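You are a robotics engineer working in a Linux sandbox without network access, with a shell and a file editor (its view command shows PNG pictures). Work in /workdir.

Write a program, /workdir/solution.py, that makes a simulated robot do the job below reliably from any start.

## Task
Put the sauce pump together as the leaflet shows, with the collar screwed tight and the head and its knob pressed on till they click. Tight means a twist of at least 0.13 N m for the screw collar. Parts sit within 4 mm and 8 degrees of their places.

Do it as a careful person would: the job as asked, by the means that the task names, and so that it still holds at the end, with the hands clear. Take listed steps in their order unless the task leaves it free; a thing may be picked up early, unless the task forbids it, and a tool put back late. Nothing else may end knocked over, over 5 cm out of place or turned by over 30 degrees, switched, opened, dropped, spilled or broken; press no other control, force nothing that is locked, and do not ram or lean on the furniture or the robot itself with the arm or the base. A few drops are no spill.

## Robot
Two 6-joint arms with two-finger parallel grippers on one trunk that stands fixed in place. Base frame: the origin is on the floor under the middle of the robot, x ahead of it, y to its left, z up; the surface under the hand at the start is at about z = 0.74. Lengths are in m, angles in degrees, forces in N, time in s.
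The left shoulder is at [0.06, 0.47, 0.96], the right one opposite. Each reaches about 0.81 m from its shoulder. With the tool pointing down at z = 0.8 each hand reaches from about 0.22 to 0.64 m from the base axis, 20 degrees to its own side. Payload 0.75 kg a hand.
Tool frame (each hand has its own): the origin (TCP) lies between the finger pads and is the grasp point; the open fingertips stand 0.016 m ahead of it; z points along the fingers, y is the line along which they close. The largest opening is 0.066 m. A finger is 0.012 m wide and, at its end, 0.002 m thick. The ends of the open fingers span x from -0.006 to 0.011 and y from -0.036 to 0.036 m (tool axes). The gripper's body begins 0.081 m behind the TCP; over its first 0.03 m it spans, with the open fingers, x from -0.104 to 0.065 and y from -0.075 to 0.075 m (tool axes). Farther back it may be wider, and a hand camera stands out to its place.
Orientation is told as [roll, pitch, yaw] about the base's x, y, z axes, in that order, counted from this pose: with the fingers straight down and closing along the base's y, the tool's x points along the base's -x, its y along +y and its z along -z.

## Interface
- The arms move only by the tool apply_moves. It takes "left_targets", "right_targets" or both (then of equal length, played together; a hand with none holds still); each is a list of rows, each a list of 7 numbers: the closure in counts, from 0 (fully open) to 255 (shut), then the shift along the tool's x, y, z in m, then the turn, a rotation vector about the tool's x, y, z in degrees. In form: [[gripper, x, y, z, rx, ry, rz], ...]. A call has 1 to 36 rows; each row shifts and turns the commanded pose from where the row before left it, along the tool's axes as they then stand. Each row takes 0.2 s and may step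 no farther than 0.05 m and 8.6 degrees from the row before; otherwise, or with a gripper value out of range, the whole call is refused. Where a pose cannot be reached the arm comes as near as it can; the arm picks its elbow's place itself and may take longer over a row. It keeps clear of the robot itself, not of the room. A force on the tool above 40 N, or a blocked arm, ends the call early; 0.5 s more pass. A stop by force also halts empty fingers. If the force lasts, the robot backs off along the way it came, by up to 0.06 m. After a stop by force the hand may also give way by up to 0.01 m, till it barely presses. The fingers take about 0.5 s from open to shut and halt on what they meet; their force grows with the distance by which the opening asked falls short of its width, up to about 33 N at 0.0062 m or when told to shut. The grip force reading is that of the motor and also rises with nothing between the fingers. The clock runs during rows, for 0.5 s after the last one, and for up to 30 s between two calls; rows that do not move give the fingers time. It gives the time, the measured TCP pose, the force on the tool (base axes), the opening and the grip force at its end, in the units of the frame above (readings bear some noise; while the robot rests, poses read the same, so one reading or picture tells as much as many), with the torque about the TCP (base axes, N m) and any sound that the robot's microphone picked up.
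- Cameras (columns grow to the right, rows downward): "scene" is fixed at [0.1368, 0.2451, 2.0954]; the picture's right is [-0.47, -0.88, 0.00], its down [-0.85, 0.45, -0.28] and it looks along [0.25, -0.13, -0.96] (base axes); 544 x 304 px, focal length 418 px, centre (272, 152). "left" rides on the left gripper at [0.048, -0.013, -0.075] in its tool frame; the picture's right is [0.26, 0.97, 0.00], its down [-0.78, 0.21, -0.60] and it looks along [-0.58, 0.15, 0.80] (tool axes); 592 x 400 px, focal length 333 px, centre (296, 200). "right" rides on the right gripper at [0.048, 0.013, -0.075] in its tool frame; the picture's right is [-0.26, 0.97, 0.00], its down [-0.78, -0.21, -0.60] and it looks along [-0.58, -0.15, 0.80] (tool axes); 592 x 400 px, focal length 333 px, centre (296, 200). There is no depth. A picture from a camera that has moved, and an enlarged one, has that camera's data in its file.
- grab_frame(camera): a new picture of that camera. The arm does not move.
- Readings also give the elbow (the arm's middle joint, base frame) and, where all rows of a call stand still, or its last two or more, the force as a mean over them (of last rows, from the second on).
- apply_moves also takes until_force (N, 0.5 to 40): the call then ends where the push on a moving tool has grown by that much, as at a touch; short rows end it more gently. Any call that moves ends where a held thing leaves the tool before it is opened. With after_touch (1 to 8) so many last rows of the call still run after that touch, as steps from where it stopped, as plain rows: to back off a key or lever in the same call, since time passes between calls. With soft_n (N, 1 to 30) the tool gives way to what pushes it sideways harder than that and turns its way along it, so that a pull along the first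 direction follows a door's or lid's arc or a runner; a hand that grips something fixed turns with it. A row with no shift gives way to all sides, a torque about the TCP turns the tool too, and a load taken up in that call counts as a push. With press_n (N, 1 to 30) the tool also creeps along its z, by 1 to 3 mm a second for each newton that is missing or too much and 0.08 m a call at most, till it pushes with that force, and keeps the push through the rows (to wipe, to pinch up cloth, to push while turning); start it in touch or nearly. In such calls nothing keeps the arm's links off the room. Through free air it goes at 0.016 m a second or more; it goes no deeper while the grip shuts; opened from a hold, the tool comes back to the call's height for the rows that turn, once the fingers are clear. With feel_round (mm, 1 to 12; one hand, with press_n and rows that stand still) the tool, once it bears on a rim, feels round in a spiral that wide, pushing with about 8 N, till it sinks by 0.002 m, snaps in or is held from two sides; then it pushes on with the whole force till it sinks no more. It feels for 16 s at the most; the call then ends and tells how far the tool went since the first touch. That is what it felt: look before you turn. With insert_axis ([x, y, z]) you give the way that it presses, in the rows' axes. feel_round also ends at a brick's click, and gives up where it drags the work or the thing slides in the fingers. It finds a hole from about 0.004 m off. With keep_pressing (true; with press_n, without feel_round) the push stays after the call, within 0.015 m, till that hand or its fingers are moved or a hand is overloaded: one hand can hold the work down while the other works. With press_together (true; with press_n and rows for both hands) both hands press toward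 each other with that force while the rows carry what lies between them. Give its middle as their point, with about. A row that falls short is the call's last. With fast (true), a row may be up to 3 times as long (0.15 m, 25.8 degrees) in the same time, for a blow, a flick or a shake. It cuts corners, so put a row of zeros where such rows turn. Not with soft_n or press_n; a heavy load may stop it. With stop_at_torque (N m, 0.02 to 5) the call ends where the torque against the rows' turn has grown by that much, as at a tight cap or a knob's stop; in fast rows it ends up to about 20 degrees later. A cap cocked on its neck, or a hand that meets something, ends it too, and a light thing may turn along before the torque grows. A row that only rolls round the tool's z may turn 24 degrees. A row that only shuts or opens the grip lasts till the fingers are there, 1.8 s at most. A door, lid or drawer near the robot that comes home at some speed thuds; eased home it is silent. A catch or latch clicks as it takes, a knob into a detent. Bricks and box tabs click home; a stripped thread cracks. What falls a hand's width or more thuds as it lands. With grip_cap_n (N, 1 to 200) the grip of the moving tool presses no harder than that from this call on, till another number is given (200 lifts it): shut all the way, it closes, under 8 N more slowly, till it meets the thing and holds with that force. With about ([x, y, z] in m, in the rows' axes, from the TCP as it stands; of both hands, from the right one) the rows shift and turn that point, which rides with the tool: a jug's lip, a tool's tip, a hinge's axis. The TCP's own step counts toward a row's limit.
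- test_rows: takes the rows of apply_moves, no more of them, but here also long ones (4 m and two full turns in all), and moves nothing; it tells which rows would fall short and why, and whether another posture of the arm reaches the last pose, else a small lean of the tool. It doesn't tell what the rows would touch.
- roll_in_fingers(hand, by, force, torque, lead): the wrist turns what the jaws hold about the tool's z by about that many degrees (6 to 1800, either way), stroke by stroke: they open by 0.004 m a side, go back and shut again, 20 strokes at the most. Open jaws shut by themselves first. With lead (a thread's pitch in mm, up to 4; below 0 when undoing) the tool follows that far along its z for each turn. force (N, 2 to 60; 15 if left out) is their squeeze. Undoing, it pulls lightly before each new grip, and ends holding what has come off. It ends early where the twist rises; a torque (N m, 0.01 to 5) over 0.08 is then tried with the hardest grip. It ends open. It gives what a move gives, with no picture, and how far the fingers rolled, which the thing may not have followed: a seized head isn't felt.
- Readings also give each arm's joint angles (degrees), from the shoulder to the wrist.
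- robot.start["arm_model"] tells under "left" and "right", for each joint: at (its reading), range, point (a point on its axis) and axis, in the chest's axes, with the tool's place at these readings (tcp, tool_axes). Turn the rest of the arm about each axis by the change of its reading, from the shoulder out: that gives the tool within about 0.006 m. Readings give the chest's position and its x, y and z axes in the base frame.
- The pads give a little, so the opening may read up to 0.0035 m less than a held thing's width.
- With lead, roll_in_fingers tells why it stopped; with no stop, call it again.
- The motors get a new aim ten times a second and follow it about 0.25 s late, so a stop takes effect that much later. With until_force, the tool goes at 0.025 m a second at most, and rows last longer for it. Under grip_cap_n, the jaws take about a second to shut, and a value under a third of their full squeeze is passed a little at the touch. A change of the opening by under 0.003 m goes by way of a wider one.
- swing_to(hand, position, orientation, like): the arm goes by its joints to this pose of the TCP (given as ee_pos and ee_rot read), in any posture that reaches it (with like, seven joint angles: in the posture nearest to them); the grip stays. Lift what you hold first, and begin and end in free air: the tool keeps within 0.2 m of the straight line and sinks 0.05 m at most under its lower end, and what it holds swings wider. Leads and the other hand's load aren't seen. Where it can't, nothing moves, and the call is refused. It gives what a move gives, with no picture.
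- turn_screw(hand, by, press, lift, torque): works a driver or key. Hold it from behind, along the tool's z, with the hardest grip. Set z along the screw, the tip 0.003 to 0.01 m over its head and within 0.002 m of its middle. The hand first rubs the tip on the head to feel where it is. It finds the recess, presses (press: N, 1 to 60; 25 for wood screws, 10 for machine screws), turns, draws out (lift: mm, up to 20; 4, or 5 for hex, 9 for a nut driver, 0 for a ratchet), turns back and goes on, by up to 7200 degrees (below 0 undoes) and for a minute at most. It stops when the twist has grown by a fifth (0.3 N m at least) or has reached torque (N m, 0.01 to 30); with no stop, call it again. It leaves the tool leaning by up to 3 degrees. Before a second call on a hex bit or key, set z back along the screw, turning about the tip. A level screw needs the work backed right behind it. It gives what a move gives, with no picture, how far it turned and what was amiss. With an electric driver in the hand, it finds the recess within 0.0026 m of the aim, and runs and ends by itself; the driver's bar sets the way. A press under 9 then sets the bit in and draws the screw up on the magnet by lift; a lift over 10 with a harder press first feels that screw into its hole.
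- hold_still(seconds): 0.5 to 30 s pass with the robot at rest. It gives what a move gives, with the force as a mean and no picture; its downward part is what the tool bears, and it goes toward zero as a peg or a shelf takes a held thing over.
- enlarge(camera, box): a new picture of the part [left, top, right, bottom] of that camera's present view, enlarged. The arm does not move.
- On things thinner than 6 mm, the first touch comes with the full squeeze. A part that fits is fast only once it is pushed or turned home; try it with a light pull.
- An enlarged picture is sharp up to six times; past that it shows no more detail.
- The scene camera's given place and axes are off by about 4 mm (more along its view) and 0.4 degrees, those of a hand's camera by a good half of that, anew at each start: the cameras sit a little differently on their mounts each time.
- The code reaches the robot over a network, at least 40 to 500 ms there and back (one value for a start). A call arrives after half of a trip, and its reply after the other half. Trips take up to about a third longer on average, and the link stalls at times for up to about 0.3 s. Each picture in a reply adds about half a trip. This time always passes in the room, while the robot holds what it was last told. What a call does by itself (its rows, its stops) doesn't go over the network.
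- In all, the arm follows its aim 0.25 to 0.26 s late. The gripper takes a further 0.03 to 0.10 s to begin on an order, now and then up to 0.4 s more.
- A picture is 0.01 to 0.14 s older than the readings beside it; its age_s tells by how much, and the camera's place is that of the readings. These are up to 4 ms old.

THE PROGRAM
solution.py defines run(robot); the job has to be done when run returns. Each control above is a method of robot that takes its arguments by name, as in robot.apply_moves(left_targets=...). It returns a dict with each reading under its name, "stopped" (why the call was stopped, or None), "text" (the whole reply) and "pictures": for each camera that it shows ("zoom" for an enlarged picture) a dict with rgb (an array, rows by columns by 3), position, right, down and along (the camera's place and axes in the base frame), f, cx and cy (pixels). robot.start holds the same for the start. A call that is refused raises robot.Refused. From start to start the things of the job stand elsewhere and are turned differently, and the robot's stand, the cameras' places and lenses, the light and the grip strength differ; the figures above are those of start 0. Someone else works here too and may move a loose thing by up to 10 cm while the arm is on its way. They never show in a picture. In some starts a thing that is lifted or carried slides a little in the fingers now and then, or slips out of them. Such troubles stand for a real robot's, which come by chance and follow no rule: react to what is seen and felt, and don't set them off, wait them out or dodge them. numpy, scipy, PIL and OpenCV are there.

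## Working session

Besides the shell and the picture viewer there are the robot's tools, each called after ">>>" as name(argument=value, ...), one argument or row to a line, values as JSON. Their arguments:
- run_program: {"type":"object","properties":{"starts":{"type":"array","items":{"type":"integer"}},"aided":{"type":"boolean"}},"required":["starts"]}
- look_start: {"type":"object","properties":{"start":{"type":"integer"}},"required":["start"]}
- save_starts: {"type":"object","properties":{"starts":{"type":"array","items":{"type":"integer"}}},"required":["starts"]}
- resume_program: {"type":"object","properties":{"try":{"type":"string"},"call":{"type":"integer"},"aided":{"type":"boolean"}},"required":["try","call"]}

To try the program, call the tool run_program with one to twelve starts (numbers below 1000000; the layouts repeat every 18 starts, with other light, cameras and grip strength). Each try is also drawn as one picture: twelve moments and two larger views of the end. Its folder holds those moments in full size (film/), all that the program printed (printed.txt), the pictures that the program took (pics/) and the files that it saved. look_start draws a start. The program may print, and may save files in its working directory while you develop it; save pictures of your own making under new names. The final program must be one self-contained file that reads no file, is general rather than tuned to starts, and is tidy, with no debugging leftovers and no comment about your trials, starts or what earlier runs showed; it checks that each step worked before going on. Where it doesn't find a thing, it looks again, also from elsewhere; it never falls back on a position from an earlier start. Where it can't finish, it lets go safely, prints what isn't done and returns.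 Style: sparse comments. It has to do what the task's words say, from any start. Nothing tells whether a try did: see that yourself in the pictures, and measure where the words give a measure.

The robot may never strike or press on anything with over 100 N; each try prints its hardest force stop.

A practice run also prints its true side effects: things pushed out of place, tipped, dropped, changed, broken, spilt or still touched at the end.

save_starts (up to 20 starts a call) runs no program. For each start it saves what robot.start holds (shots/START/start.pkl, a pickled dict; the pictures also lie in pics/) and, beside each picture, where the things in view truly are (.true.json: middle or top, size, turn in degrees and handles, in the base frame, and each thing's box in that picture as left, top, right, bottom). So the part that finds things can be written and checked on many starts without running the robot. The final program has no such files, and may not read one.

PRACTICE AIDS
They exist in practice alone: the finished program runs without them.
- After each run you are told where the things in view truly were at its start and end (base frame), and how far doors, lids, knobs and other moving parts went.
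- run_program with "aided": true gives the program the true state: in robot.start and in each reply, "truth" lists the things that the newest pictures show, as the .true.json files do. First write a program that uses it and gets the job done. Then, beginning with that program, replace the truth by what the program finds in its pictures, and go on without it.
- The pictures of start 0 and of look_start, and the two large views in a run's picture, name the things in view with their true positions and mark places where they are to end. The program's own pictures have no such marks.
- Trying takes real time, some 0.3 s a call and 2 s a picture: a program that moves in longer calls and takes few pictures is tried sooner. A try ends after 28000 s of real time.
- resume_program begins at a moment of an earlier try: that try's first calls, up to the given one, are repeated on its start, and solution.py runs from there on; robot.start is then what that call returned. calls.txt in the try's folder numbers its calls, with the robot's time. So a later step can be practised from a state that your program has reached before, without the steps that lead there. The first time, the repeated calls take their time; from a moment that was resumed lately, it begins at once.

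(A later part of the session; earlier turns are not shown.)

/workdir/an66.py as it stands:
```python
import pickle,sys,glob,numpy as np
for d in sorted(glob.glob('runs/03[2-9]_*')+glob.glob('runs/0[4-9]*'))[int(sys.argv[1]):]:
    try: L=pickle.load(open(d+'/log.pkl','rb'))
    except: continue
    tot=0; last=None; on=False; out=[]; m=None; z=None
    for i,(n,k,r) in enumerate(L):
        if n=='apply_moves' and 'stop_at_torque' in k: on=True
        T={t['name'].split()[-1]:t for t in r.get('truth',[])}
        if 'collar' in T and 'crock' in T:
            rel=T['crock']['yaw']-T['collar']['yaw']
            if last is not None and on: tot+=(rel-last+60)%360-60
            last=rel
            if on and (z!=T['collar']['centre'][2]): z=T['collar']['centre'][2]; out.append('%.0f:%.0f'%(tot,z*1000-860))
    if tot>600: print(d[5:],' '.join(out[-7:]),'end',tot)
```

>>> run_program(
  starts=[101,103,104,299,400,401],
  aided=true,
)

```text
start 101: the program ran to its end; ended at 1053 s after 426 calls; force stops 0; side effects: none; picture: runs/053_start101/film.png
truly, at the start (base frame, m): pump barrel middle [0.611, 0.293, 0.806], turned -165.0 degrees; valve ball middle [0.557, 0.193, 0.758], turned -50.0 degrees; pump spring middle [0.346, 0.195, 0.77], turned -95.0 degrees; pump plunger middle [0.535, 0.25, 0.8], turned -90.0 degrees; screw collar middle [0.567, -0.241, 0.771], turned -22.0 degrees; pump head middle [0.414, -0.115, 0.768], turned -161.0 degrees; push knob middle [0.402, 0.039, 0.76], turned 18.0 degrees; sauce crock middle [0.505, 0.01, 0.804], turned -90.0 degrees; green prep board middle [0.535, 0.01, 0.749], turned -90.0 degrees
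truly, at the end (base frame, m): pump plunger middle [0.502, 0.011, 0.888], turned -99.0 degrees; screw collar middle [0.503, 0.011, 0.862], turned -79.0 degrees; pump head middle [0.469, 0.012, 0.94], turned -92.0 degrees; push knob middle [0.502, 0.011, 0.958], turned 34.0 degrees; yellow drumette middle [0.47, -0.499, 0.759], turned -2.0 degrees; brown drumette middle [0.47, -0.438, 0.758], turned -176.0 degrees; oblong dish middle [0.47, -0.5, 0.746], turned -180.0 degrees; red drumette middle [0.47, -0.562, 0.758], turned 176.0 degrees

start 103: the program ran to its end; ended at 1102 s after 513 calls; force stops 0; side effects: none; picture: runs/053_start103/film.png
truly, at the start (base frame, m): pump barrel middle [0.392, 0.192, 0.806], turned 83.0 degrees; valve ball middle [0.474, 0.284, 0.758], turned -37.0 degrees; pump spring middle [0.602, 0.302, 0.78], turned 38.0 degrees; pump plunger middle [0.535, 0.25, 0.8], turned -90.0 degrees; screw collar middle [0.477, 0.17, 0.771], turned 40.0 degrees; pump head middle [0.389, -0.045, 0.768], turned -141.0 degrees; push knob middle [0.562, -0.093, 0.76], turned 143.0 degrees; sauce crock middle [0.505, 0.01, 0.804], turned -90.0 degrees; green prep board middle [0.535, 0.01, 0.749], turned -90.0 degrees
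truly, at the end (base frame, m): pump plunger middle [0.499, 0.013, 0.888], turned -90.0 degrees; screw collar middle [0.499, 0.013, 0.862], turned 24.0 degrees; pump head middle [0.466, 0.018, 0.94], turned -99.0 degrees; push knob middle [0.499, 0.013, 0.958], turned 121.0 degrees; yellow drumette middle [0.47, -0.499, 0.759], turned -2.0 degrees; brown drumette middle [0.47, -0.438, 0.758], turned -176.0 degrees; oblong dish middle [0.47, -0.5, 0.746], turned -180.0 degrees; red drumette middle [0.47, -0.562, 0.758], turned 176.0 degrees

start 104: the program ran to its end; ended at 1696 s after 603 calls; force stops 0; side effects: none; picture: runs/053_start104/film.png
truly, at the start (base frame, m): pump barrel middle [0.358, 0.269, 0.796], turned -92.0 degrees; valve ball middle [0.345, -0.025, 0.748], turned -176.0 degrees; pump spring middle [0.504, 0.095, 0.78], turned 172.0 degrees; pump plunger middle [0.535, 0.25, 0.8], turned -90.0 degrees; screw collar middle [0.428, -0.302, 0.771], turned -146.0 degrees; pump head middle [0.471, -0.184, 0.768], turned -179.0 degrees; push knob middle [0.409, 0.048, 0.76], turned 178.0 degrees; sauce crock middle [0.505, 0.01, 0.804], turned -90.0 degrees; green prep board middle [0.535, 0.01, 0.749], turned -90.0 degrees
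truly, at the end (base frame, m): pump plunger middle [0.501, 0.005, 0.888], turned -147.0 degrees; screw collar middle [0.501, 0.005, 0.862], turned 120.0 degrees; pump head middle [0.468, 0.004, 0.941], turned -89.0 degrees; push knob middle [0.409, 0.048, 0.76], turned 177.0 degrees; yellow drumette middle [0.47, -0.499, 0.759], turned -2.0 degrees; brown drumette middle [0.47, -0.438, 0.758], turned -176.0 degrees; oblong dish middle [0.47, -0.5, 0.746], turned 180.0 degrees; red drumette middle [0.47, -0.562, 0.758], turned 176.0 degrees; dip tub middle [0.51, -0.7, 0.756], turned -90.0 degrees

start 299: the program ran to its end; ended at 939 s after 483 calls; force stops 0; side effects: none; picture: runs/053_start299/film.png
truly, at the start (base frame, m): pump barrel middle [0.611, 0.293, 0.806], turned -165.0 degrees; valve ball middle [0.557, 0.193, 0.758], turned -50.0 degrees; pump spring middle [0.346, 0.195, 0.77], turned -95.0 degrees; pump plunger middle [0.535, 0.25, 0.8], turned -90.0 degrees; screw collar middle [0.567, -0.241, 0.771], turned -22.0 degrees; pump head middle [0.414, -0.116, 0.768], turned -161.0 degrees; push knob middle [0.402, 0.039, 0.76], turned 18.0 degrees; sauce crock middle [0.505, 0.01, 0.804], turned -90.0 degrees; green prep board middle [0.535, 0.01, 0.749], turned -90.0 degrees
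truly, at the end (base frame, m): pump plunger middle [0.5, 0.014, 0.888], turned -96.0 degrees; screw collar middle [0.5, 0.013, 0.862], turned -65.0 degrees; pump head middle [0.467, 0.015, 0.94], turned -93.0 degrees; push knob middle [0.5, 0.013, 0.958], turned 20.0 degrees

start 400: the program ran to its end; ended at 758 s after 380 calls; force stops 0; side effects: none; picture: runs/053_start400/film.png
truly, at the start (base frame, m): pump barrel middle [0.515, 0.283, 0.806], turned 50.0 degrees; valve ball middle [0.42, 0.13, 0.758], turned 9.0 degrees; pump spring middle [0.335, 0.234, 0.77], turned -116.0 degrees; pump plunger middle [0.535, 0.35, 0.8], turned -90.0 degrees; screw collar middle [0.415, -0.011, 0.771], turned 47.0 degrees; pump head middle [0.341, -0.103, 0.758], turned -7.0 degrees; push knob middle [0.409, -0.149, 0.76], turned 142.0 degrees; sauce crock middle [0.505, 0.11, 0.804], turned -90.0 degrees; green prep board middle [0.535, 0.11, 0.749], turned -90.0 degrees
truly, at the end (base frame, m): pump plunger middle [0.502, 0.11, 0.888], turned -114.0 degrees; screw collar middle [0.502, 0.11, 0.862], turned 19.0 degrees; pump head middle [0.469, 0.101, 0.939], turned -74.0 degrees; push knob middle [0.409, -0.149, 0.76], turned 142.0 degrees; sauce crock middle [0.502, 0.11, 0.804], turned -94.0 degrees; green prep board middle [0.535, 0.11, 0.749], turned -90.0 degrees; leaflet middle [0.808, 0.12, 0.873], turned -90.0 degrees

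start 401: the program ran to its end; ended at 982 s after 504 calls; force stops 0; side effects: none; picture: runs/053_start401/film.png
truly, at the start (base frame, m): pump barrel middle [0.411, 0.307, 0.806], turned 78.0 degrees; valve ball middle [0.376, 0.215, 0.758], turned 99.0 degrees; pump spring middle [0.466, -0.105, 0.78], turned 87.0 degrees; pump plunger middle [0.535, 0.25, 0.8], turned -90.0 degrees; screw collar middle [0.378, 0.007, 0.771], turned 119.0 degrees; pump head middle [0.411, -0.307, 0.768], turned 15.0 degrees; push knob middle [0.505, -0.319, 0.76], turned -109.0 degrees; sauce crock middle [0.505, 0.01, 0.804], turned -90.0 degrees; green prep board middle [0.535, 0.01, 0.749], turned -90.0 degrees
truly, at the end (base frame, m): pump plunger middle [0.503, 0.011, 0.888], turned -164.0 degrees; screw collar middle [0.504, 0.01, 0.862], turned 54.0 degrees; pump head middle [0.47, 0.013, 0.941], turned -94.0 degrees; push knob middle [0.503, 0.01, 0.959], turned -15.0 degrees; yellow drumette middle [0.47, -0.499, 0.759], turned -2.0 degrees; brown drumette middle [0.47, -0.438, 0.758], turned -176.0 degrees; oblong dish middle [0.47, -0.5, 0.746], turned 180.0 degrees; red drumette middle [0.47, -0.562, 0.758], turned 176.0 degrees; dip tub middle [0.51, -0.7, 0.756], turned -90.0 degrees
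```

```bash
cd /workdir; for s in 104 400; do echo == $s; grep -n "" runs/053_start$s/dbg.txt | sed -n '/front/,$p' | cut -c1-190 | head -60; done
```

```text
== 104
72:[368 p107]  front 173.0 [142. 204.] -97.0 120.0 err(2.5 -2.2 -0.4) tilt 0/0
73:[371 p108]  sight head right 1 0.85 err(2.3 -2.7 -0.1) tilt 0/0 yaw 91/91
74:trouble: the head is not where it was
75:[382 p116] survey cro(2.5 -2.2 -0.4) kno(1.7 -2.8 -0.1) bar(1.5 -5.1 -0.2) plu(3.9 -2.6 -0.1) col(3.6 -3.7 -0.2) hea(0.4 -2.9 -0.0)
76:[384 p117]  sight head right 1 0.82 err(1.2 -3.0 0.1) tilt 0/0 yaw 86/85
77:[386 p118]  sight head right 2 0.83 err(1.6 -3.3 0.2) tilt 0/0 yaw 86/85
78:[392 p118]  grasp head tilt 10 cost 4.5 gap 28.8 [35. 45. 66. -0. 59. -2.]
79:[394 p119]   in hand [0.79 0.79] (-0.4 0.1 0.0) 2.5
80:[401 p119]  set down head [ 0.4768 -0.1724  0.75  ] lean 0
81:[403 p120]  sight head right 1 0.70 err(2.7 -2.6 -0.0) tilt 0/0 yaw 117/116
82:[405 p121]  sight head right 2 0.76 err(3.2 -2.4 -0.6) tilt 0/0 yaw 117/116
83:[417 p121]  grasp head tilt 36 cost 2.4 gap 29.3 [ 50.  41.  82. -42.  64. 111.]
84:[425 p124]   in hand [0.65 0.65] (-0.1 -0.6 0.0) 1.1
85:[425 p124]  measure tip (1.8 -1.8 22.3) mid (1.6 -2.2 90.3) t0.4 true (2.0 -2.4 90.0) t1
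86:[434 p127]   in hand [0.65 0.65] (-0.2 0.1 0.5) 0.1
87:[434 p127]  measure tip (0.7 -0.3 7.9) mid (0.4 -0.3 75.9) t0.1 true (1.0 -0.4 76.0) t1
88:[436 p127]  enter True (0.4 0.0 8.0) (-0.4 -0.2 -4.9) 
89:   [440] {'heard': 'snap'}
90:[440 p127]  lowered head (-2.4 -0.4 1.2) [0.6, -0.9, 12.5] snap sep 52
91:[446 p128] CHECK head True 0.6 high 0.1 true (-0.0 -0.4 137.0) t1 crock 0.91 err(1.5 -2.0 -0.4) tilt 0/0
92:[449 p129]  sight knob right 1 0.84 err(3.6 -0.6 -1.6) tilt 0/0
93:[452 p130]  sight knob left 1 0.86 err(3.2 -5.4 -1.2) tilt 0/0
94:[455 p131]  sight knob right 1 0.84 err(3.2 -0.7 -1.4) tilt 0/0
95:[458 p132]  sight knob left 1 0.87 err(3.1 -5.1 -1.2) tilt 1/0
96:[461 p133]  sight knob right 1 0.86 err(3.3 -0.9 -1.3) tilt 1/0
97:[464 p134]  sight knob left 1 0.87 err(2.7 -5.3 -1.0) tilt 1/0
98:[467 p135]  sight knob right 1 0.85 err(3.2 -0.9 -1.3) tilt 1/0
99:trouble: the knob does not stay put
100:[474 p141] survey cro(1.5 -2.0 -0.4) kno(3.2 -0.9 -1.3) bar(0.0 -4.8 -0.2) plu(1.6 -2.4 -0.1) col(2.1 -3.4 -0.2) hea(1.1 -0.0 -0.5)
101:[476 p142]  sight knob left 1 0.87 err(3.1 -5.0 -2.2) tilt 1/0
102:[479 p143]  sight knob right 1 0.86 err(3.1 -0.9 -3.1) tilt 1/0
103:[482 p144]  sight knob left 1 0.87 err(2.7 -5.2 -1.1) tilt 1/0
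104:[485 p145]  sight knob right 1 0.87 err(3.2 -1.1 -2.4) tilt 1/0
105:[488 p146]  sight knob left 1 0.86 err(3.2 -5.3 -1.1) tilt 1/0
106:[491 p147]  sight knob right 1 0.85 err(3.1 -0.8 -1.4) tilt 1/0
107:[494 p148]  sight knob left 1 0.87 err(2.7 -5.5 -1.3) tilt 1/0
108:trouble: the knob does not stay put
109:[501 p154] survey cro(1.5 -2.0 -0.4) kno(2.7 -5.5 -1.3) bar(0.0 -4.8 -0.2) plu(1.6 -2.4 -0.1) col(2.1 -3.4 -0.2) hea(1.1 -0.0 -0.5)
110:[503 p155]  sight knob right 1 0.84 err(3.3 -0.9 -1.4) tilt 1/0
111:[506 p156]  sight knob left 1 0.88 err(3.0 -5.0 -2.3) tilt 1/0
112:[509 p157]  sight knob right 1 0.83 err(3.4 -0.9 -1.5) tilt 1/0
113:[512 p158]  sight knob left 1 0.87 err(2.9 -5.3 -1.1) tilt 1/0
114:[515 p159]  sight knob right 1 0.85 err(3.1 -0.9 -1.3) tilt 1/0
115:[518 p160]  sight knob left 1 0.86 err(2.8 -5.3 -1.1) tilt 1/0
116:[521 p161]  sight knob right 1 0.86 err(3.2 -1.2 -2.4) tilt 1/0
117:trouble: the knob does not stay put
118:[528 p167] survey cro(1.5 -2.0 -0.4) kno(3.2 -1.2 -2.4) bar(0.0 -4.8 -0.2) plu(1.6 -2.4 -0.1) col(2.1 -3.4 -0.2) hea(1.1 -0.0 -0.5)
119:[530 p168]  sight knob left 1 0.88 err(3.0 -5.2 -1.1) tilt 1/0
120:[533 p169]  sight knob right 1 0.86 err(3.3 -1.1 -2.2) tilt 1/0
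121:[536 p170]  sight knob left 1 0.88 err(3.1 -5.1 -2.8) tilt 1/0
122:[539 p171]  sight knob right 1 0.84 err(3.3 -0.8 -1.5) tilt 1/0
123:[542 p172]  sight knob left 1 0.84 err(2.7 -5.6 -1.2) tilt 1/0
124:[545 p173]  sight knob right 1 0.84 err(3.3 -0.9 -1.5) tilt 1/0
125:[548 p174]  sight knob left 1 0.85 err(2.6 -5.3 -1.2) tilt 1/0
126:trouble: the knob does not stay put
127:[555 p180] survey cro(1.5 -2.0 -0.4) kno(2.6 -5.3 -1.2) bar(0.0 -4.8 -0.2) plu(1.6 -2.4 -0.1) col(2.1 -3.4 -0.2) hea(1.1 -0.0 -0.5)
128:[557 p181]  sight knob right 1 0.85 err(3.2 -0.9 -1.3) tilt 1/0
129:[560 p182]  sight knob left 1 0.85 err(3.1 -5.4 -1.1) tilt 1/0
130:[563 p183]  sight knob right 1 0.84 err(3.2 -0.8 -1.4) tilt 1/0
131:[566 p184]  sight knob left 1 0.86 err(2.8 -5.3 -1.1) tilt 1/0
== 400
66:[345 p105]  front 175.3225 [144. 207.] -94.0 18.0 err(-3.1 6.9 -0.8) tilt 0/0
67:[347 p106]  sight head left 1 0.62 err(-4.0 8.4 -0.7) tilt 0/0 yaw -97/-97
68:[349 p107]  sight head left 2 0.68 err(-3.8 8.9 -1.4) tilt 0/0 yaw -97/-97
69:[356 p107]  grasp head tilt 27 cost 4.6 gap 28.8 [63. 45. 72. -6. 38. 20.]
70:[364 p110]   in hand [0.59 0.6 ] (-0.5 -0.1 0.7) 0.7
71:[364 p110]  measure tip (0.2 -1.4 16.7) mid (0.0 -1.6 84.7) t0.7 true (-0.4 -1.4 86.0) t1
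72:[371 p113]   in hand [0.65 0.65] (0.3 0.2 -0.5) 0.1
73:[371 p113]  measure tip (-0.2 -0.2 5.9) mid (-0.3 -0.2 73.9) t0.5 true (-0.4 -0.4 74.0) t1
74:[372 p113]  enter True (-0.2 -0.2 5.9) (-0.6 0.3 -5.4) 
75:   [376] {'heard': 'snap'}
76:[376 p113]  lowered head (0.8 3.2 0.9) [-1.1, -4.4, 13.4] snap sep 50
77:trouble: the left arm does not reach
78:trouble: the left arm does not reach
79:trouble: the left arm does not reach
80:trouble: the left arm does not reach
81:trouble: the left arm does not reach
82:trouble: the left arm does not reach
83:not done: fit the head, fit the knob, turn the spout to the front
84:trouble: the left arm does not reach
85:trouble: the left arm does not reach
86:trouble: the left arm does not reach
87:trouble: the left arm does not reach
88:trouble: the left arm does not reach
89:trouble: the left arm does not reach
90:not done: park the hands
91:END calls 380 pics 113 real 1413 cpu 134
```

```bash
cd /workdir && for s in 101 103 104 299 400 401; do echo == $s; grep -E " stroke .*\[[-0-9.]+\] |trouble|spout|front" runs/053_start$s/dbg.txt | cut -c1-230 | head -12; done; python3 an66.py -6
```

```text
== 101
[317 p90]  stroke 0.77 high 0.5 m 0.12[-1.5] 0.13[-1.0] 0.14[1.5] 0.12[0.5] 0.11[1.0] 0.33[0.5] 0.48[-0.5] [0.503, 0.011] -90.0 11.0
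[320 p91]  front 179.5 [148. 211.] -90.0 -79.0 err(2.8 -8.9 -0.5) tilt 0/0
[408 p111]  spout -10.1 0.58 err(2.7 -8.6 -0.9) tilt 0/1 yaw -170/-170
[425 p113]  spout 1.7 0.60 err(2.1 -9.5 -1.1) tilt 1/1 yaw 178/178
== 103
[305 p93]  stroke 0.73 high 1.1 m 0.08[0.5] 0.07[0.0] 0.09[0.0] 0.07[0.5] 0.07[0.5] 0.04[0.0] 0.09[-1.0] 0.10[-0.5] 0.04[1.5] 0.05[0.0] 0.08[-1.5] 0.11[0.5] [0.504, 0.011] -90.0 170.0
[331 p104]  stroke 0.72 high 0.3 m 0.06[-1.0] 0.14[-1.5] 0.08[-0.5] 0.07[0.0] 0.05[0.5] 0.29[0.0] 0.05[2.0] 0.33[2.5] 0.46[5.0] [0.499, 0.013] -97.0 121.0
[334 p105]  front 173.25 [142. 204.] -97.0 24.0 err(2.7 -8.8 -0.4) tilt 0/0
trouble: the right arm stopped: stopped in row 8 (right hand): the held thing left the tool; the commanded pose is now the measured one
[495 p152]  spout -3.4 0.60 err(3.5 -8.6 -0.8) tilt 0/0 yaw 177/177
[512 p154]  spout 1.8 0.54 err(4.4 -10.8 -1.2) tilt 0/0 yaw 171/171
== 104
trouble: the fingers closed to 51 mm on the collar
[347 p99]  stroke 0.74 high 1.1 m 0.10[0.5] 0.08[-0.5] 0.09[0.0] 0.08[0.0] 0.08[0.0] 0.06[0.0] 0.01[0.0] 0.07[1.0] 0.04[1.0] 0.10[0.0] 0.10[0.0] 0.13[0.0] [0.502, 0.007] -94.0 -110.0
[365 p106]  stroke 0.77 high 0.1 m 0.11[0.0] 0.12[0.0] 0.18[0.5] 0.51[-0.5] 0.40[2.5] [0.501, 0.005] -97.0 -143.0
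[368 p107]  front 173.0 [142. 204.] -97.0 120.0 err(2.5 -2.2 -0.4) tilt 0/0
trouble: the head is not where it was
trouble: the knob does not stay put
trouble: the knob does not stay put
trouble: the knob does not stay put
trouble: the knob does not stay put
trouble: the knob does not stay put
trouble: the knob does not stay put
not done: fit the knob, turn the spout to the front
== 299
trouble: the fingers closed to 0 mm on the spring
[343 p100]  stroke 0.73 high 1.1 m 0.16[1.0] 0.16[2.5] 0.09[2.0] 0.15[1.5] 0.12[1.5] 0.10[1.5] 0.02[-1.5] 0.06[-4.0] 0.07[-2.0] 0.14[0.5] 0.12[0.0] [0.501, 0.013] -91.0 75.0
[369 p111]  stroke 0.75 high -0.5 m 0.15[0.0] 0.13[0.0] 0.13[1.0] 0.09[0.5] 0.10[-0.5] 0.35[0.5] 0.14[0.0] 0.28[0.0] 0.44[2.0] [0.501, 0.013] -93.0 28.0
[372 p112]  front 177.0 [146. 208.] -93.0 -65.0 err(-9.0 -8.1 -0.2) tilt 0/0
[453 p132]  spout -12.4 0.56 err(-7.9 -9.5 -0.9) tilt 0/1 yaw -171/-171
[468 p134]  spout -4.5 0.60 err(-7.1 -10.1 -1.0) tilt 0/0 yaw -179/-179
[482 p136]  spout -0.5 0.58 err(-7.1 -9.8 -1.0) tilt 0/0 yaw 177/177
== 400
[318 p94]  stroke 0.77 high 1.4 m 0.07[0.5] 0.11[0.5] 0.08[0.0] 0.05[-0.5] 0.10[-0.5] 0.05[0.0] 0.03[1.5] 0.00[0.0] 0.06[-1.5] 0.07[0.5] 0.10[1.5] 0.08[1.0] [0.503, 0.11] -91.0 162.0
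[342 p104]  stroke 0.76 high 0.1 m 0.11[-0.5] 0.09[-0.5] 0.08[-0.5] 0.03[0.0] 0.09[-1.0] 0.07[0.0] 0.38[1.0] 0.51[2.0] [0.502, 0.11] -94.0 112.0
[345 p105]  front 175.3225 [144. 207.] -94.0 18.0 err(-3.1 6.9 -0.8) tilt 0/0
trouble: the left arm does not reach
trouble: the left arm does not reach
trouble: the left arm does not reach
trouble: the left arm does not reach
trouble: the left arm does not reach
trouble: the left arm does not reach
not done: fit the head, fit the knob, turn the spout to the front
trouble: the left arm does not reach
trouble: the left arm does not reach
== 401
[335 p92]  stroke 0.75 high 1.2 m 0.04[0.0] 0.09[0.0] 0.11[-1.0] 0.05[0.5] 0.05[0.0] 0.06[-0.5] 0.03[1.0] 0.07[0.5] 0.12[0.0] 0.09[-1.0] 0.07[-0.5] 0.09[0.5] [0.504, 0.01] -90.0 -141.0
[366 p106]  stroke 0.74 high 0.6 m 0.08[0.0] 0.10[0.5] 0.12[0.0] 0.11[-0.5] 0.08[-1.0] 0.02[-0.5] 0.04[1.5] 0.09[-0.5] 0.10[-1.0] 0.10[0.5] 0.45[1.5] 0.45[1.0] [0.504, 0.01] -90.0 144.0
[376 p109]  stroke 0.73 high -0.3 m 0.29[-0.5] [0.504, 0.01] -91.0 145.0
[379 p110]  front 177.5 [146. 209.] -91.0 54.0 err(-8.1 -0.1 -0.4) tilt 0/0
[472 p132]  spout -10.5 0.59 err(-8.7 -1.5 -1.0) tilt 0/1 yaw -172/-172
[487 p134]  spout -3.2 0.59 err(-7.5 -0.1 -1.3) tilt 0/1 yaw -179/-179
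[503 p136]  spout 1.9 0.59 err(-6.5 -1.2 -1.5) tilt 1/1 yaw 176/176
053_start101 269:8 358:7 448:6 539:5 628:4 718:3 755:2 end 764.0
053_start103 271:8 362:7 453:6 542:5 632:4 669:3 758:2 end 768.0
053_start104 268:8 358:7 448:6 537:5 635:4 660:3 746:2 end 752.0
053_start299 268:8 359:7 448:6 538:5 630:4 677:3 744:2 end 752.0
053_start400 255:8 345:7 435:6 525:5 615:4 654:3 746:2 end 752.0
053_start401 431:6 520:5 581:4 561:5 642:4 654:3 748:2 end 753.0
```

```bash
cd /workdir && cat src/a_core.py
```

```text
"""Puts the sauce pump together: barrel, ball, spring, plunger, collar, head, knob."""
from itertools import product, takewhile

import cv2
import numpy as np
from scipy.optimize import least_squares
from scipy.spatial import ConvexHull
from scipy.spatial.transform import Rotation

UP = np.array([0.0, 0.0, 1.0])
TABLE_Z = 0.74
BOARD_Z = 0.75
BOARD_HALF = np.array([0.159, 0.379])


class Trouble(Exception):
    """A step did not work; it may be tried again."""


def norm(v):
    return np.linalg.norm(v, axis=-1)


def unit(v):
    v = np.asarray(v, float)
    return v / np.maximum(norm(v), 1e-12)[..., None]


def wrap(deg):
    return (deg + 180) % 360 - 180


def heading(v):
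    return np.degrees(np.arctan2(v[1], v[0]))


def angle(a, b):
    return np.degrees(np.arccos(np.clip(unit(a) @ unit(b), -1, 1)))


def rot(vec):
    return cv2.Rodrigues(np.asarray(vec, float))[0]


def rotvec(R):
    return Rotation.from_matrix(R).as_rotvec()


def spin(axis, deg):
    return rot(np.eye(3)[axis] * np.radians(deg))


def grid(half, step, axes):
    ticks = np.arange(-round(half / step), round(half / step) + 1) * step
    return np.stack(np.meshgrid(*[ticks] * len(axes)), -1).reshape(-1, len(axes)) @ np.array(axes, float)


# ---------------------------------------------------------------- kinematics

DOWN = np.diag([-1.0, 1.0, -1.0])
FLANGE = np.array([[0.0, 0, 1], [0, 1, 0], [-1, 0, 0]])
UPPER, FORE, HAND, BEND = np.hypot(0.3, 0.06), 0.3, 0.2, np.arctan2(0.06, 0.3)
STIFFNESS = np.radians([43, 265, 227, 10, 37, 10.4])
JOINT_LOW = np.array([-100, -60, 26, -160, 9, -165])
JOINT_HIGH = np.array([130, 66, 160, 160, 116, 165])
OPENING = 0.066
PARK = np.array([0.0, -42, 135, 0, 75, 0])
ASIDE = np.array([95.0, 12, 75, 0, 75, 0])  # Out of sight of a fixed camera that looks over this shoulder.


def shoulder(side):
    return np.array([0.06, 0.47 * side, 0.96])


def tilted(azimuth, tilt):
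    """Tool axes with the fingers raised by tilt from straight down, pointing toward azimuth."""
    return spin(2, azimuth) @ spin(1, -tilt) @ DOWN


def forward(side, q):
    """Tool position and axes, and a point on and the direction of each joint's axis."""
    a = spin(2, -side * q[0])
    b = a @ spin(1, q[1])
    c = b @ spin(1, q[2] - 90)
    d = c @ spin(0, -side * q[3])
    e = d @ spin(1, q[4])
    f = e @ spin(0, -side * q[5])
    base = shoulder(side)
    elbow = base + b @ [0.06, 0, 0.3]
    wrist = elbow + FORE * c[:, 0]
    points = np.array([base, base, elbow, wrist, wrist, wrist])
    axes = np.array([-side * UP, a[:, 1], a[:, 1], -side * c[:, 0], d[:, 1], -side * e[:, 0]])
    return wrist + HAND * f[:, 0], f @ FLANGE, points, axes


def inverse(side, p, R):
    w = p - HAND * R[:, 2] - shoulder(side)
    c = (w @ w - UPPER ** 2 - FORE ** 2) / (2 * UPPER * FORE)
    if abs(c) > 1:
        return None
    e = np.arccos(c)
    lean = np.arctan2(norm(w[:2]), w[2]) - np.arctan2(FORE * np.sin(e), UPPER + FORE * np.cos(e))
    q1, q2 = np.degrees([lean - BEND, e + BEND])
    m = (spin(2, heading(w)) @ spin(1, q1 + q2 - 90)).T @ R @ FLANGE.T
    q3, q4, q5 = np.degrees([np.arctan2(m[1, 0], -m[2, 0]), np.arccos(np.clip(m[0, 0], -1, 1)),
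                             np.arctan2(m[0, 1], m[0, 2])])
    return np.array([-side * heading(w), q1, q2, -side * q3, q4, -side * q5])


def allowed(q):
    return q is not None and (q > JOINT_LOW).all() and (q < JOINT_HIGH).all()


def closure(gap):
    return int(np.clip(round(255 * (1 - gap / OPENING)), 0, 255))


class Arm:
    """One arm, commanded by its joints, with its friction and its reading errors taken out."""

    def __init__(self, robot, name):
        self.robot, self.name = robot, name
        self.side = 1 if name == "left" else -1
        self.errors, self.calibrated = np.zeros(18), False
        self.lens_R = spin(2, -14.8 * self.side) @ np.array([[0, -0.802, -0.5973], [1, 0, 0], [0, -0.5973, 0.802]])
        self.lens_R = Rotation.from_matrix(self.lens_R).as_matrix()
        self.lens_p = np.array([0.045, -0.0127 * self.side, -0.075])
        self.mount_p, self.mount_R = self.lens_p, self.lens_R
        self.grip, self.aim, self.held, self.sounds = 0, None, None, ""
        self.way, self.adrift = np.zeros(6), False
        self.bias = np.zeros((2, 6))
        self.read(robot.start)
        start = View(robot.start["pictures"][name], 1)
        self.told_p = np.array([0.0476, -0.0126 * self.side, -0.0751])
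        self.told_shift, self.told_R = start.p - self.p - self.R @ self.told_p, self.R.T @ start.R
        self.gain = None
        self.home = ASIDE if robot.start["pictures"]["scene"]["position"][1] * self.side > 0.45 else PARK

    def read(self, reply):
        self.reply = reply
        self.gap = reply[self.name + "_finger_gap"]
        R = Rotation.from_euler("xyz", reply[self.name + "_ee_rot"], degrees=True).as_matrix() @ DOWN
        self.set_reading(np.array(reply[self.name + "_ee_pos"]), R)

    def set_reading(self, p, R):
        q = inverse(self.side, p, R)
        self.q = np.delete(self.reply[self.name + "_joint angles"], 2) if q is None else q
        self.p, self.R = self.pose(self.q)

    def camera(self, q, errors=None):
        e = self.errors if errors is None else errors
        p, R = forward(self.side, q + e[:6])[:2]
        base, lean = shoulder(self.side), rot(np.radians(e[15:18]))
        p = base + lean @ (p + R @ (self.lens_p + e[6:9] / 1000) - base) + e[9:12] / 1000
        return p, lean @ R @ rot(np.radians(e[12:15])) @ self.lens_R

    def pose(self, q):
        p, R = self.camera(q)
        R = R @ self.mount_R.T
        return p - R @ self.mount_p, R

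    def solve(self, p, R):
        e = self.errors
        base, lean = shoulder(self.side), rot(-np.radians(e[15:18]))
        F = lean @ R @ self.mount_R @ self.lens_R.T @ rot(-np.radians(e[12:15]))
        eye = base + lean @ (p + R @ self.mount_p - e[9:12] / 1000 - base)
        q = inverse(self.side, eye - F @ (self.lens_p + e[6:9] / 1000), F)
        return None if q is None else q - e[:6]

    def aim_for(self, q, way, force=None):
        """The command under which joints that move the given way come to rest at q."""
        p, _, points, axes = forward(self.side, q)
        reach = norm(points[2:4, :2] - points[0, :2]) * np.sign([q[1] + 11.3, 1])
        load = 11.0 * reach[0] + 8.5 * reach[1] + 3.3 * (norm(p[:2] - points[0, :2]) - reach[1])
        low = np.array([-0.13, 0.05 * load, 0.15, -0.1, -0.2, -0.2]) + self.bias[0]
        high = np.array([0.11, 0.4 + 0.3 * load, 0.7, 0.25, 0.25, 0.2]) + self.bias[1]
        aim = q - (low + high) / 2 + way * (high - low) / 2
        if force is not None:
            aim = aim + (axes * np.cross(p - points, force)).sum(1) / STIFFNESS
        return aim

    def swing(self, q):
        aim = self.aim_for(q, np.zeros(6))
        p, R = forward(self.side, aim)[:2]
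        rpy = Rotation.from_matrix(R @ DOWN).as_euler("xyz", degrees=True)
        try:
            self.read(self.robot.swing_to(hand=self.name, position=p.tolist(), orientation=rpy.tolist(),
                                          like=np.insert(aim, 2, 0).tolist()))
        except self.robot.Refused:
            raise Trouble("the %s arm finds no way" % self.name)
        self.aim, self.way, self.adrift = aim, np.zeros(6), bool(self.reply["stopped"])
        self.must(self.reply["stopped"])

    def play(self, aims, **options):
        """Runs through joint commands, one to a row. Returns why it stopped, or None."""
        if self.adrift:  # Rows are relative, and a stop leaves the command somewhere unknown.
            self.swing(self.q)
        rows = []
        p0, R0 = forward(self.side, self.aim)[:2]
        for aim in aims:
            p1, R1 = forward(self.side, aim)[:2]
            turn = rotvec(R0.T @ R1)
            n = int(max(norm(p1 - p0) / 0.045, np.degrees(norm(turn)) / 8)) + 1
            for k in range(n):
                shift = (R0 @ rot(turn * k / n)).T @ (p1 - p0) / n
                rows.append([self.grip] + shift.tolist() + np.degrees(turn / n).tolist())
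            p0, R0 = p1, R1
        self.aim = aims[-1]
        for k in range(0, len(rows), 36):
            self.read(self.robot.apply_moves(**{self.name + "_targets": rows[k:k + 36]}, **options))
            self.sounds += str(self.reply.get("heard", ""))
            stop = self.reply["stopped"] or next((key for key in self.reply if "out of reach" in key), None)
            if stop:
                self.adrift = True
                return stop
        return None

    def must(self, stop):
        if stop:
            raise Trouble("the %s arm stopped: %s" % (self.name, stop))
        if self.slipped():
            raise Trouble("the %s has left the fingers" % self.held.name)

    def slipped(self):
        return self.held and abs(self.gap - GRIPS[self.held.name][2]) > 0.007

    def lead(self, path, force=None):
        """The commands that take the joints along the path while the tool pushes with that force."""
        aims, last = [], self.q
        if any(q is None for q in path):
            raise Trouble("the %s arm does not reach" % self.name)
        for q in path:
            self.way = np.clip(self.way + (q - last) / [0.04, 0.08, 0.06, 0.15, 0.12, 0.15], -1, 1)
            aims.append(self.aim_for(q, self.way, force))
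            last = q
        return aims

    def follow(self, path, force=None):
        return self.play(self.lead(path, force))

    def straight(self, p, R, step=0.012):
        p0, R0 = self.p, self.R
        turn = rotvec(R @ R0.T)
        n = int(max(norm(p - p0) / step, np.degrees(norm(turn)) / 4)) + 1
        return [self.solve(p0 + (p - p0) * k / n, rot(turn * k / n) @ R0) for k in range(1, n + 1)]

    def line(self, p, R=None, step=0.012, force=None):
        self.must(self.follow(self.straight(p, self.R if R is None else R, step), force))

    def backed(self, q, far):
        """Postures that take the hand from q up and back by that far, as long as the arm reaches."""
        p, R = self.pose(q)
        path = [self.solve(p + s * unit(UP - 0.4 * R[:, 2]), R) for s in np.arange(0.022, far, 0.022)]
        return [q, *takewhile(allowed, path)]

    def sweep(self, q, rise, leave, come):
        """Joint path to q: it backs off by leave, swings with the shoulder raised by rise, and comes in from come."""
        (*out, a), (*home, b) = self.backed(self.q, leave), self.backed(q, come)
        far = max(norm(self.pose(b)[0] - self.pose(a)[0]) / 0.035, (abs(b - a) / [4, 4, 5, 9, 6, 9]).max())
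        s = np.linspace(0, 1, int(far + rise / 2) + 4)
        path = a + (b - a) * (s * s * (3 - 2 * s))[:, None]
        path[:, 1] = np.maximum(path[:, 1] - rise * abs(np.sin(np.pi * s)) ** 1.5, JOINT_LOW[1])
        return [*out, *path, *home[::-1]]

    def stroke(self, p, R, tip=np.zeros(3)):
        """Brings the tool's point tip near p. The joints stick, so it comes down there from a short run-up."""
        q = self.solve(p - R @ tip, R)
        lower = self.solve(p - R @ tip - 0.01 * UP, R)
        if q is None or lower is None:
            raise Trouble("the %s arm does not reach" % self.name)
        way = np.where(lower - q < -0.02, -1.0, 1.0)
        way[1] = 1
        back = way * [0.7, 3.5, 2.0, 1.3, 2.0, 1.3]
        for k in range(4):
            aim = self.aim_for(q, way)
            self.must(self.play([aim - back * s for s in (1, 1, 0.3, 0, 0)] + [self.aim_for(q, 0 * way)]))
            self.way = 0 * way
            self.bias[(way < 0).astype(int), range(6)] += np.clip(self.q - q, -0.6, 0.6) * 0.35
            self.bias = np.clip(self.bias, -0.7, 0.7)
            if norm(self.p + self.R @ tip - p) < 0.0022 + 0.0003 * k:
                break

    def settle(self, p, tip=np.zeros(3), tol=0.0005):
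        """Coaxes the tool's point tip over p, leaving the shoulder stuck where it is."""
        strain = np.zeros(6)
        for k in range(8):
            point = self.p + self.R @ tip
            if norm((p - point)[:2]) < tol * (1 + 0.08 * k):
                break
            _, _, points, axes = forward(self.side, self.q)
            slack = np.array([0.0002, 0.0002, 0.0012])
            J = np.radians(np.r_[(np.cross(axes, point - points) / slack).T, axes.T[:2] / np.radians(0.7),
                                 np.eye(6) / np.radians([0.4, 0.01, 0.6, 1, 1, 1])])
            step = np.linalg.lstsq(J, np.r_[(p - point) / slack, np.zeros(8)], rcond=None)[0]
            strain = 0.8 * strain + 0.6 * step
            aim = self.aim_for(self.q + step, np.zeros(6))
            self.must(self.play([aim + strain] * 3 + [aim]))

    def dip(self, depth):
        """Lowers the tool by the shoulder alone; friction keeps the other joints, and so the aim, as they are."""
        self.way = np.eye(6)[1]
        q = self.q + self.way * np.degrees(depth / norm((self.p - shoulder(self.side))[:2]))
        self.must(self.play([self.aim_for((self.q + q) / 2, self.way)] + [self.aim_for(q, self.way)] * 2))

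    def drift(self, p, depth):
        """How a point that rides with the tool moves in such a dip."""
        arm = p - shoulder(self.side)
        return depth * (unit(arm * [1, 1, 0]) * arm[2] / norm(arm[:2]) - UP)

    def rest(self):
        """Takes the strain off the joints, so that they stop creeping."""
        self.way = np.zeros(6)
        return self.play([self.aim_for(self.q, self.way)])

    def fingers(self, gap, rows=2, **options):
        self.grip = closure(gap)
        self.way = np.zeros(6)
        return self.play([self.aim_for(self.q, self.way)] * rows, **options)

    def facing(self, p):
        return heading(p - shoulder(self.side))

    def hand(self, pieces=6):
        return Hand(self.side, self.p, self.R, self.gap + 0.002 * (self.held is not None), pieces)

    def carried(self):
        return self.held.moved(self.p, self.R)

    def carry(self, thing):
        self.held = thing.moved(-self.p).moved(0, self.R.T)

    def look(self, target=None, size=None):
        """A picture from this hand, enlarged to show that size round the target if one is given."""
        if target is None:
            picture = self.robot.grab_frame(camera=self.name)["pictures"][self.name]
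        else:
            start = self.robot.start["pictures"][self.name]
            whole = np.array(start["rgb"].shape[1::-1])
            eye, R = self.camera(self.q)
            D = (target - eye) @ R
            span = whole * np.clip(start["f"] * size / D[2] / whole[1], 0.2, 1)
            corner = np.clip(whole / 2 + start["f"] * D[:2] / D[2] - span / 2, 0, whole - span)
            area = np.r_[corner, corner + span].astype(int).tolist()
            picture = self.robot.enlarge(camera=self.name, box=area)["pictures"]["zoom"]
        if self.gain is None:
            self.gain = colour_gain(picture["rgb"])
        view = View(picture, 1 if self.gain is None else self.gain)
        R = view.R @ self.told_R.T
        self.set_reading(view.p - self.told_shift - R @ self.told_p, R)
        view.q, view.gap, view.hands = self.q, self.gap, [self.hand(2)]
        view.p, view.R = self.camera(self.q)
        view.doubt = np.array([1, 1, 0.8, 0.2, 0.2, 0.2])
        return view

    def viewpoint(self, target, far, tilt, turn, inward=0.3):
        """Joints that show the target from that far, turned so far off the arm's line; inward is toward the fingers."""
        R = tilted(self.facing(target) + self.side * turn, tilt)
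        q = self.solve(target - R @ (far * unit([-inward, 0.08 * self.side, 0.95]) + self.mount_p), R)
        return q if allowed(q) else None

    def covers(self, q, X):
        """Which points the camera shows from that posture, with the fingers open."""
        eye, R = self.camera(q)
        D = (X - eye) @ R
        framed = (abs(D[:, :2]) < D[:, 2:] * [0.82, 0.55]).all(1)
        return framed & ~Hand(self.side, *self.pose(q), OPENING, 2).hides(X, eye, 0.001)
```

```bash
cd /workdir && cat src/f_plan.py; tail -5 runs/053_start400/calls.txt | cut -c1-300
```

```text
# ---------------------------------------------------------------- planning

# Height at which a part is gripped, how far ahead of the TCP that lies, and its width there.
GRIPS = {"barrel": (0.1065, 0.010, 0.0316), "ball": (0.008, 0.0115, 0.016), "spring": (0.052, 0.008, 0.022),
         "plunger": (0.085, 0.008, 0.012), "collar": (0.019, 0.004, 0.058), "head": (0.018, 0.005, 0.03),
         "knob": (0.012, 0.0105, 0.04), "crock": (0.1, 0.006, 0.048)}
# What a part goes into or onto, and its height over the crock's foot when it is let go.
SEATS = {"barrel": ("crock", 0.016), "ball": ("barrel", 0.131), "spring": ("barrel", 0.097),
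         "plunger": ("barrel", 0.091), "collar": ("plunger", 0.1), "head": ("plunger", 0.171), "knob": ("head", 0.198)}
# Height over the crock's foot at which it comes to rest.
HOME = {"crock": 0, "barrel": 0.016, "ball": 0.022, "spring": 0.028, "plunger": 0.088, "collar": 0.099, "head": 0.172,
        "knob": 0.198}
# Squat parts right themselves when they are let go at a lean.
SQUAT = ("collar", "head", "knob")
HOVER = 0.022
NO_WAY = (np.inf, None, None)


def posture_cost(q):
    if not allowed(q):
        return np.inf
    margin = np.minimum(q - JOINT_LOW, JOINT_HIGH - q) / [15, 15, 28, 20, 26, 20]
    return (q[3] / 90) ** 2 + (q[5] / 120) ** 2 + 4 * (np.maximum(1 - margin, 0) ** 2).sum()


def open_gap(name):
    return min(GRIPS[name][2] + 0.02, OPENING)


def feasible(ways):
    return sorted((way for way in ways if way[0][0] < np.inf), key=lambda way: way[0][0])


def holds(name, upright):
    """Ways to have the part in the fingers, as its pose in the tool's frame."""
    height, ahead, _ = GRIPS[name]
    azimuths = (-48, -32, -16, 0, 16, 32, 48, 156, 168, 180, 192, 204) if name == "head" else (0,)
    tilts = [10, 20, 27, 32, 37, 42, 47, 52, 58, 65]
    if upright:
        ways = product([height], tilts, azimuths, [0])
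    else:
        ways = [*product([height], [*tilts, *range(72, 170 if name in SQUAT else 91, 6)], azimuths, (0, 180))]
        if name == "head":
            ways += product([0.007], (82, 90, 98), (-105, -90, -75, 75, 90, 105), (0, 180))
        elif name not in SQUAT:
            ways += product(SHAPES[name].height * np.array([0.3, 0.55]), range(54, 135, 9), [0], (0, 180))
    return [Thing(name, ahead * UP - height * R[2], R.T)
            for height, tilt, azimuth, roll in ways for R in [tilted(azimuth, tilt) @ spin(2, roll)]]


def pinch(held):
    """The point on a held part's axis that lies between the pads."""
    return held.own(GRIPS[held.name][1] * UP) * UP


def alike(thing):
    """The poses that can't be told from this one."""
    if thing.name == "head":
        return [thing]
    return [Thing(thing.name, thing.p, thing.R @ spin(2, yaw)) for yaw in range(0, 360, 10)]


class Room:
    """What a hand must keep clear of: things, hands, the table, the leaflet, the dish, the wall, the robot's stand."""

    def __init__(self, table, things, hands=()):
        self.table = table
        self.points = np.concatenate([t.at(t.shape.cloud) for t in things] + [hand.cloud() for hand in hands])

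    def clearance(self, hand, held=None):
        X = hand.corners()
        X = X[(X - hand.p) @ hand.R[:, 2] < 0]
        clear = hand.distance(self.points[norm(self.points - hand.p + 0.1 * hand.R[:, 2]) < 0.2])
        if held:
            load = held.moved(hand.p, hand.R)
            P, radius = load.own(self.points), norm(load.shape.corners[:, :2]).max()
            half = load.shape.height / 2
            clear = min(clear, np.maximum(norm(P[:, :2]) - radius, abs(P[:, 2] - half) - half).min())
            X = np.r_[X, load.at(load.shape.corners)]
        (x, y, z), board = X.T, self.table.board
        return min(clear, (z - self.table.height(X)).min(), (board[0] + 0.175 + 0.3 * (z - TABLE_Z) - x).min(),
                   (0.63 - y).min(), np.maximum(x - 0.188, z - 0.833).min(),
                   np.maximum(y - board[1] + 0.4, z - 0.78).min())

    def tool_for(self, thing, held, R):
        """Where the TCP goes for this hold, kept up off the table, and by how much it had to be raised."""
        point = pinch(held)
        p = thing.at(point) - R @ held.at(point)
        tips = p + np.array(box((-0.005, 0.005), np.array([-0.5, 0.5]) * open_gap(thing.name), (0.016,))) @ R.T
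        raised = max((self.table.height(tips) + 0.0025 - tips[:, 2]).max(), 0)
        return p + raised * UP, raised

    def handle(self, arm, held, poses, rise=0.05):
        """The best way to have the hand at one of the part's poses, with room to come and go: cost, pose, tool axes."""
        options = []
        for pose in poses:
            R = pose.R @ held.R.T
            if abs(R[2, 1]) < 0.5 and R[2, 2] < 0.1:
                p, raised = self.tool_for(pose, held, R)
                cost = posture_cost(arm.solve(p, R)) if raised < 0.005 else np.inf
                options.append((cost + 200 * raised + 20 * R[2, 1] ** 2, pose, p, R))
        best = NO_WAY
        for cost, pose, p, R in sorted(options, key=first):
            if cost >= best[0]:
                break
            stops = [p, p + rise * UP, p - 0.05 * R[:, 2] + 0.01 * UP]
            cost += sum(posture_cost(arm.solve(stop, R)) for stop in stops[1:]) / 4
            if cost < best[0]:
                clear = min(self.clearance(Hand(arm.side, stop, R, open_gap(pose.name))) for stop in stops)
                if clear > 0.003:
                    best = min(best, (cost + 4 * max(1 - clear / 0.022, 0) ** 2, pose, R), key=first)
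        return best

    def cheapest(self, ways, poses):
        """Of these ways to hold a part, the best that also serves at one of the poses: cost, arm, hold, tool axes."""
        best = NO_WAY
        for way, arm, held in ways:
            if way[0] < best[0]:
                best = min(best, (way[0] + self.handle(arm, held, poses)[0], arm, held, way[2]), key=first)
        return best


class Planner:
    """Chooses the arm and the hold for a part and, where one move won't do, a place to set it down in between."""

    def __init__(self, table, arms):
        self.table, self.arms = table, arms
        self.front, self.failed, self.reserved = 180, [], []

    def room(self, name, snug=False):
        """The surroundings of a part that is handled; snug leaves out what the fingers come close to at its seat."""
        near = {"barrel", "collar", "head"} & set(self.table.stack) if snug else ()
        return Room(self.table, [thing for thing in self.table.others(name) if thing.name not in near])

    def seat(self, name):
        return Thing(name, self.table.things["crock"].p + SEATS[name][1] * UP, spin(2, self.front))

    def seating(self, arm, held):
        seat, (base, height), room = self.seat(held.name), SEATS[held.name], self.room(held.name, True)
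        rise = HOME[base] + SHAPES[base].height + HOVER + 0.02 - height
        if pinch(held)[2] < GRIPS[held.name][0] - 0.015:
            return NO_WAY
        if held.name != "head":
            return room.handle(arm, held, alike(seat), rise)
        turned = [(off, room.handle(arm, held, [seat.moved(0, spin(2, off), seat.p)], rise)) for off in range(-20, 21, 10)]
        return min([(cost + (off / 20) ** 2, pose, R) for off, (cost, pose, R) in turned], key=first)

    def waysides(self, name, lean=0):
        """Poses with that lean on free patches of the board, the patches that both arms reach well first."""
        points = Room(self.table, self.table.others(name) + self.reserved).points[::3, :2]
        spots = [spot for spot in self.table.bare if norm(points - spot[:2]).min() > 0.055]
        spots.sort(key=lambda spot: max(norm(spot - shoulder(side)) for side in (1, -1)))
        chosen, shape = [], SHAPES[name]
        for spot in spots:
            if all(norm(spot - other) > (0.09 if lean else 0.05) for other in chosen):
                chosen.append(spot)
        turns = [spin(2, yaw) @ spin(0, side) for yaw in range(0, 360 if lean or name == "head" else 1, 30)
                 for side in ({lean, -lean} if name == "head" else {lean})]
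        poses = [self.table.set_down(Thing(name, spot - R @ shape.middle, R)) for spot in chosen[:5 if lean else 12] for R in turns]
        return [pose for pose in poses for X in [pose.at(shape.corners[::11])]
                if norm(points[:, None] - X[:, :2]).min() > 0.025 and self.table.beyond(X).max() < 0.005]

    def wayside(self, arm):
        """The best pose, as nearly upright as may be, in which to set down what the arm holds."""
        name, room = arm.held.name, self.room(arm.held.name)
        for lean in (0, 28, 90, 140) if name in SQUAT else (0, 90):
            cost, pose = min([(room.handle(arm, arm.held, alike(pose))[0], pose) for pose in self.waysides(name, lean)],
                             key=first, default=NO_WAY[:2])
            if cost < np.inf:
                return pose
        raise Trouble("the %s can't be set down as it is held" % name)

    def onward(self, arm):
        """Where to set down a part that can't go to its seat as it is held, or None if it can."""
        return None if self.seating(arm, arm.held)[0] < np.inf else self.wayside(arm)

    def picks(self, thing):
        """The ways to grip a thing where it is."""
        room = self.room(thing.name)
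        return feasible((room.handle(arm, held, alike(thing)), arm, held)
                        for arm in self.arms for held in holds(thing.name, thing.axis[2] > 0.7))

    def stopovers(self, name, lean):
        """Poses to set a part down in, each with the cost of going on from there, the cheapest first."""
        room = self.room(name)
        ends = feasible((self.seating(arm, held), arm, held) for arm in self.arms for held in holds(name, lean < 45))
        return sorted([(min(room.cheapest(ends, alike(self.table.settled(pose)))[0], 30) + 2 + lean / 10, pose)
                       for pose in self.waysides(name, lean)], key=first)

    def plan(self, thing):
        """Returns the arm, the hold, the tool's axes for the grip, and the pose to set it down in (None: its seat)."""
        room = self.room(thing.name)
        picks = [((cost + 3 * sum(name == thing.name and by is arm and norm(rotvec(R @ S.T)) < 0.2
                                  for name, by, S in self.failed), pose, R), arm, held)
                 for (cost, pose, R), arm, held in self.picks(thing)]
        cost, *choice = min([(way[0] + self.seating(arm, held)[0], arm, held, way[2], None)
                             for way, arm, held in picks], key=first, default=NO_WAY)
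        for lean in (0,) if thing.axis[2] > 0.7 else (0, 28, 90) if thing.name in SQUAT else (0, 90):
            for onward, pose in self.stopovers(thing.name, lean) if picks and cost > 6 + lean / 10 else ():
                if onward >= cost:
                    break
                there, *way = room.cheapest(picks, alike(pose))
                if onward + there < cost:
                    cost, choice = onward + there, [*way, pose]
        if cost == np.inf:
            raise Trouble("no way to grip the %s" % thing.name)
        return choice

    def lugging(self, name, goal):
        """The best way to draw the crock to the goal by that part, without turning it: cost, arm, tool axes."""
        crock, picks = self.table.things["crock"], self.picks(self.table.things[name])
        self.table.note(crock.moved(goal - crock.p))
        room = self.room(name)
        self.table.note(crock)
        return min([(cost + room.handle(arm, held, [pose.moved(goal - crock.p)])[0], arm, R)
                    for (cost, pose, R), arm, held in picks], key=first, default=NO_WAY)

    def berth(self, thing):
        """Where to stand the crock to get at a part behind it, or None if that is not needed or of no help."""
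        def effort():
            return min([way[0] for way, _, _ in self.picks(thing)], default=np.inf)

        crock, best = self.table.things["crock"], (effort() - 3, None)
        if best[0] > 6:
            points = Room(self.table, [t for t in self.table.things.values() if t.name not in self.table.stack]).points
            near = min(norm((points - crock.p)[:, :2]).min(), 0.07)
            for far, way in product((0.05, 0.075, 0.1), np.radians(range(0, 360, 45))):
                path = np.linspace(crock.p, crock.p + around(far, 0, way), 4)[1:]
                if self.table.beyond(path).max() < -0.062 and norm((points[:, None] - path)[..., :2]).min() > max(near, 0.055):
                    self.table.note(crock.moved(path[-1] - crock.p))
                    best = min(best, (effort() + 20 * far, path[-1]), key=first)
            self.table.note(crock)
        return best[1]
376 753.7 s apply_moves
377 754.5 s apply_moves
378 755.7 s apply_moves
379 757.1 s apply_moves
380 758.4 s apply_moves
```

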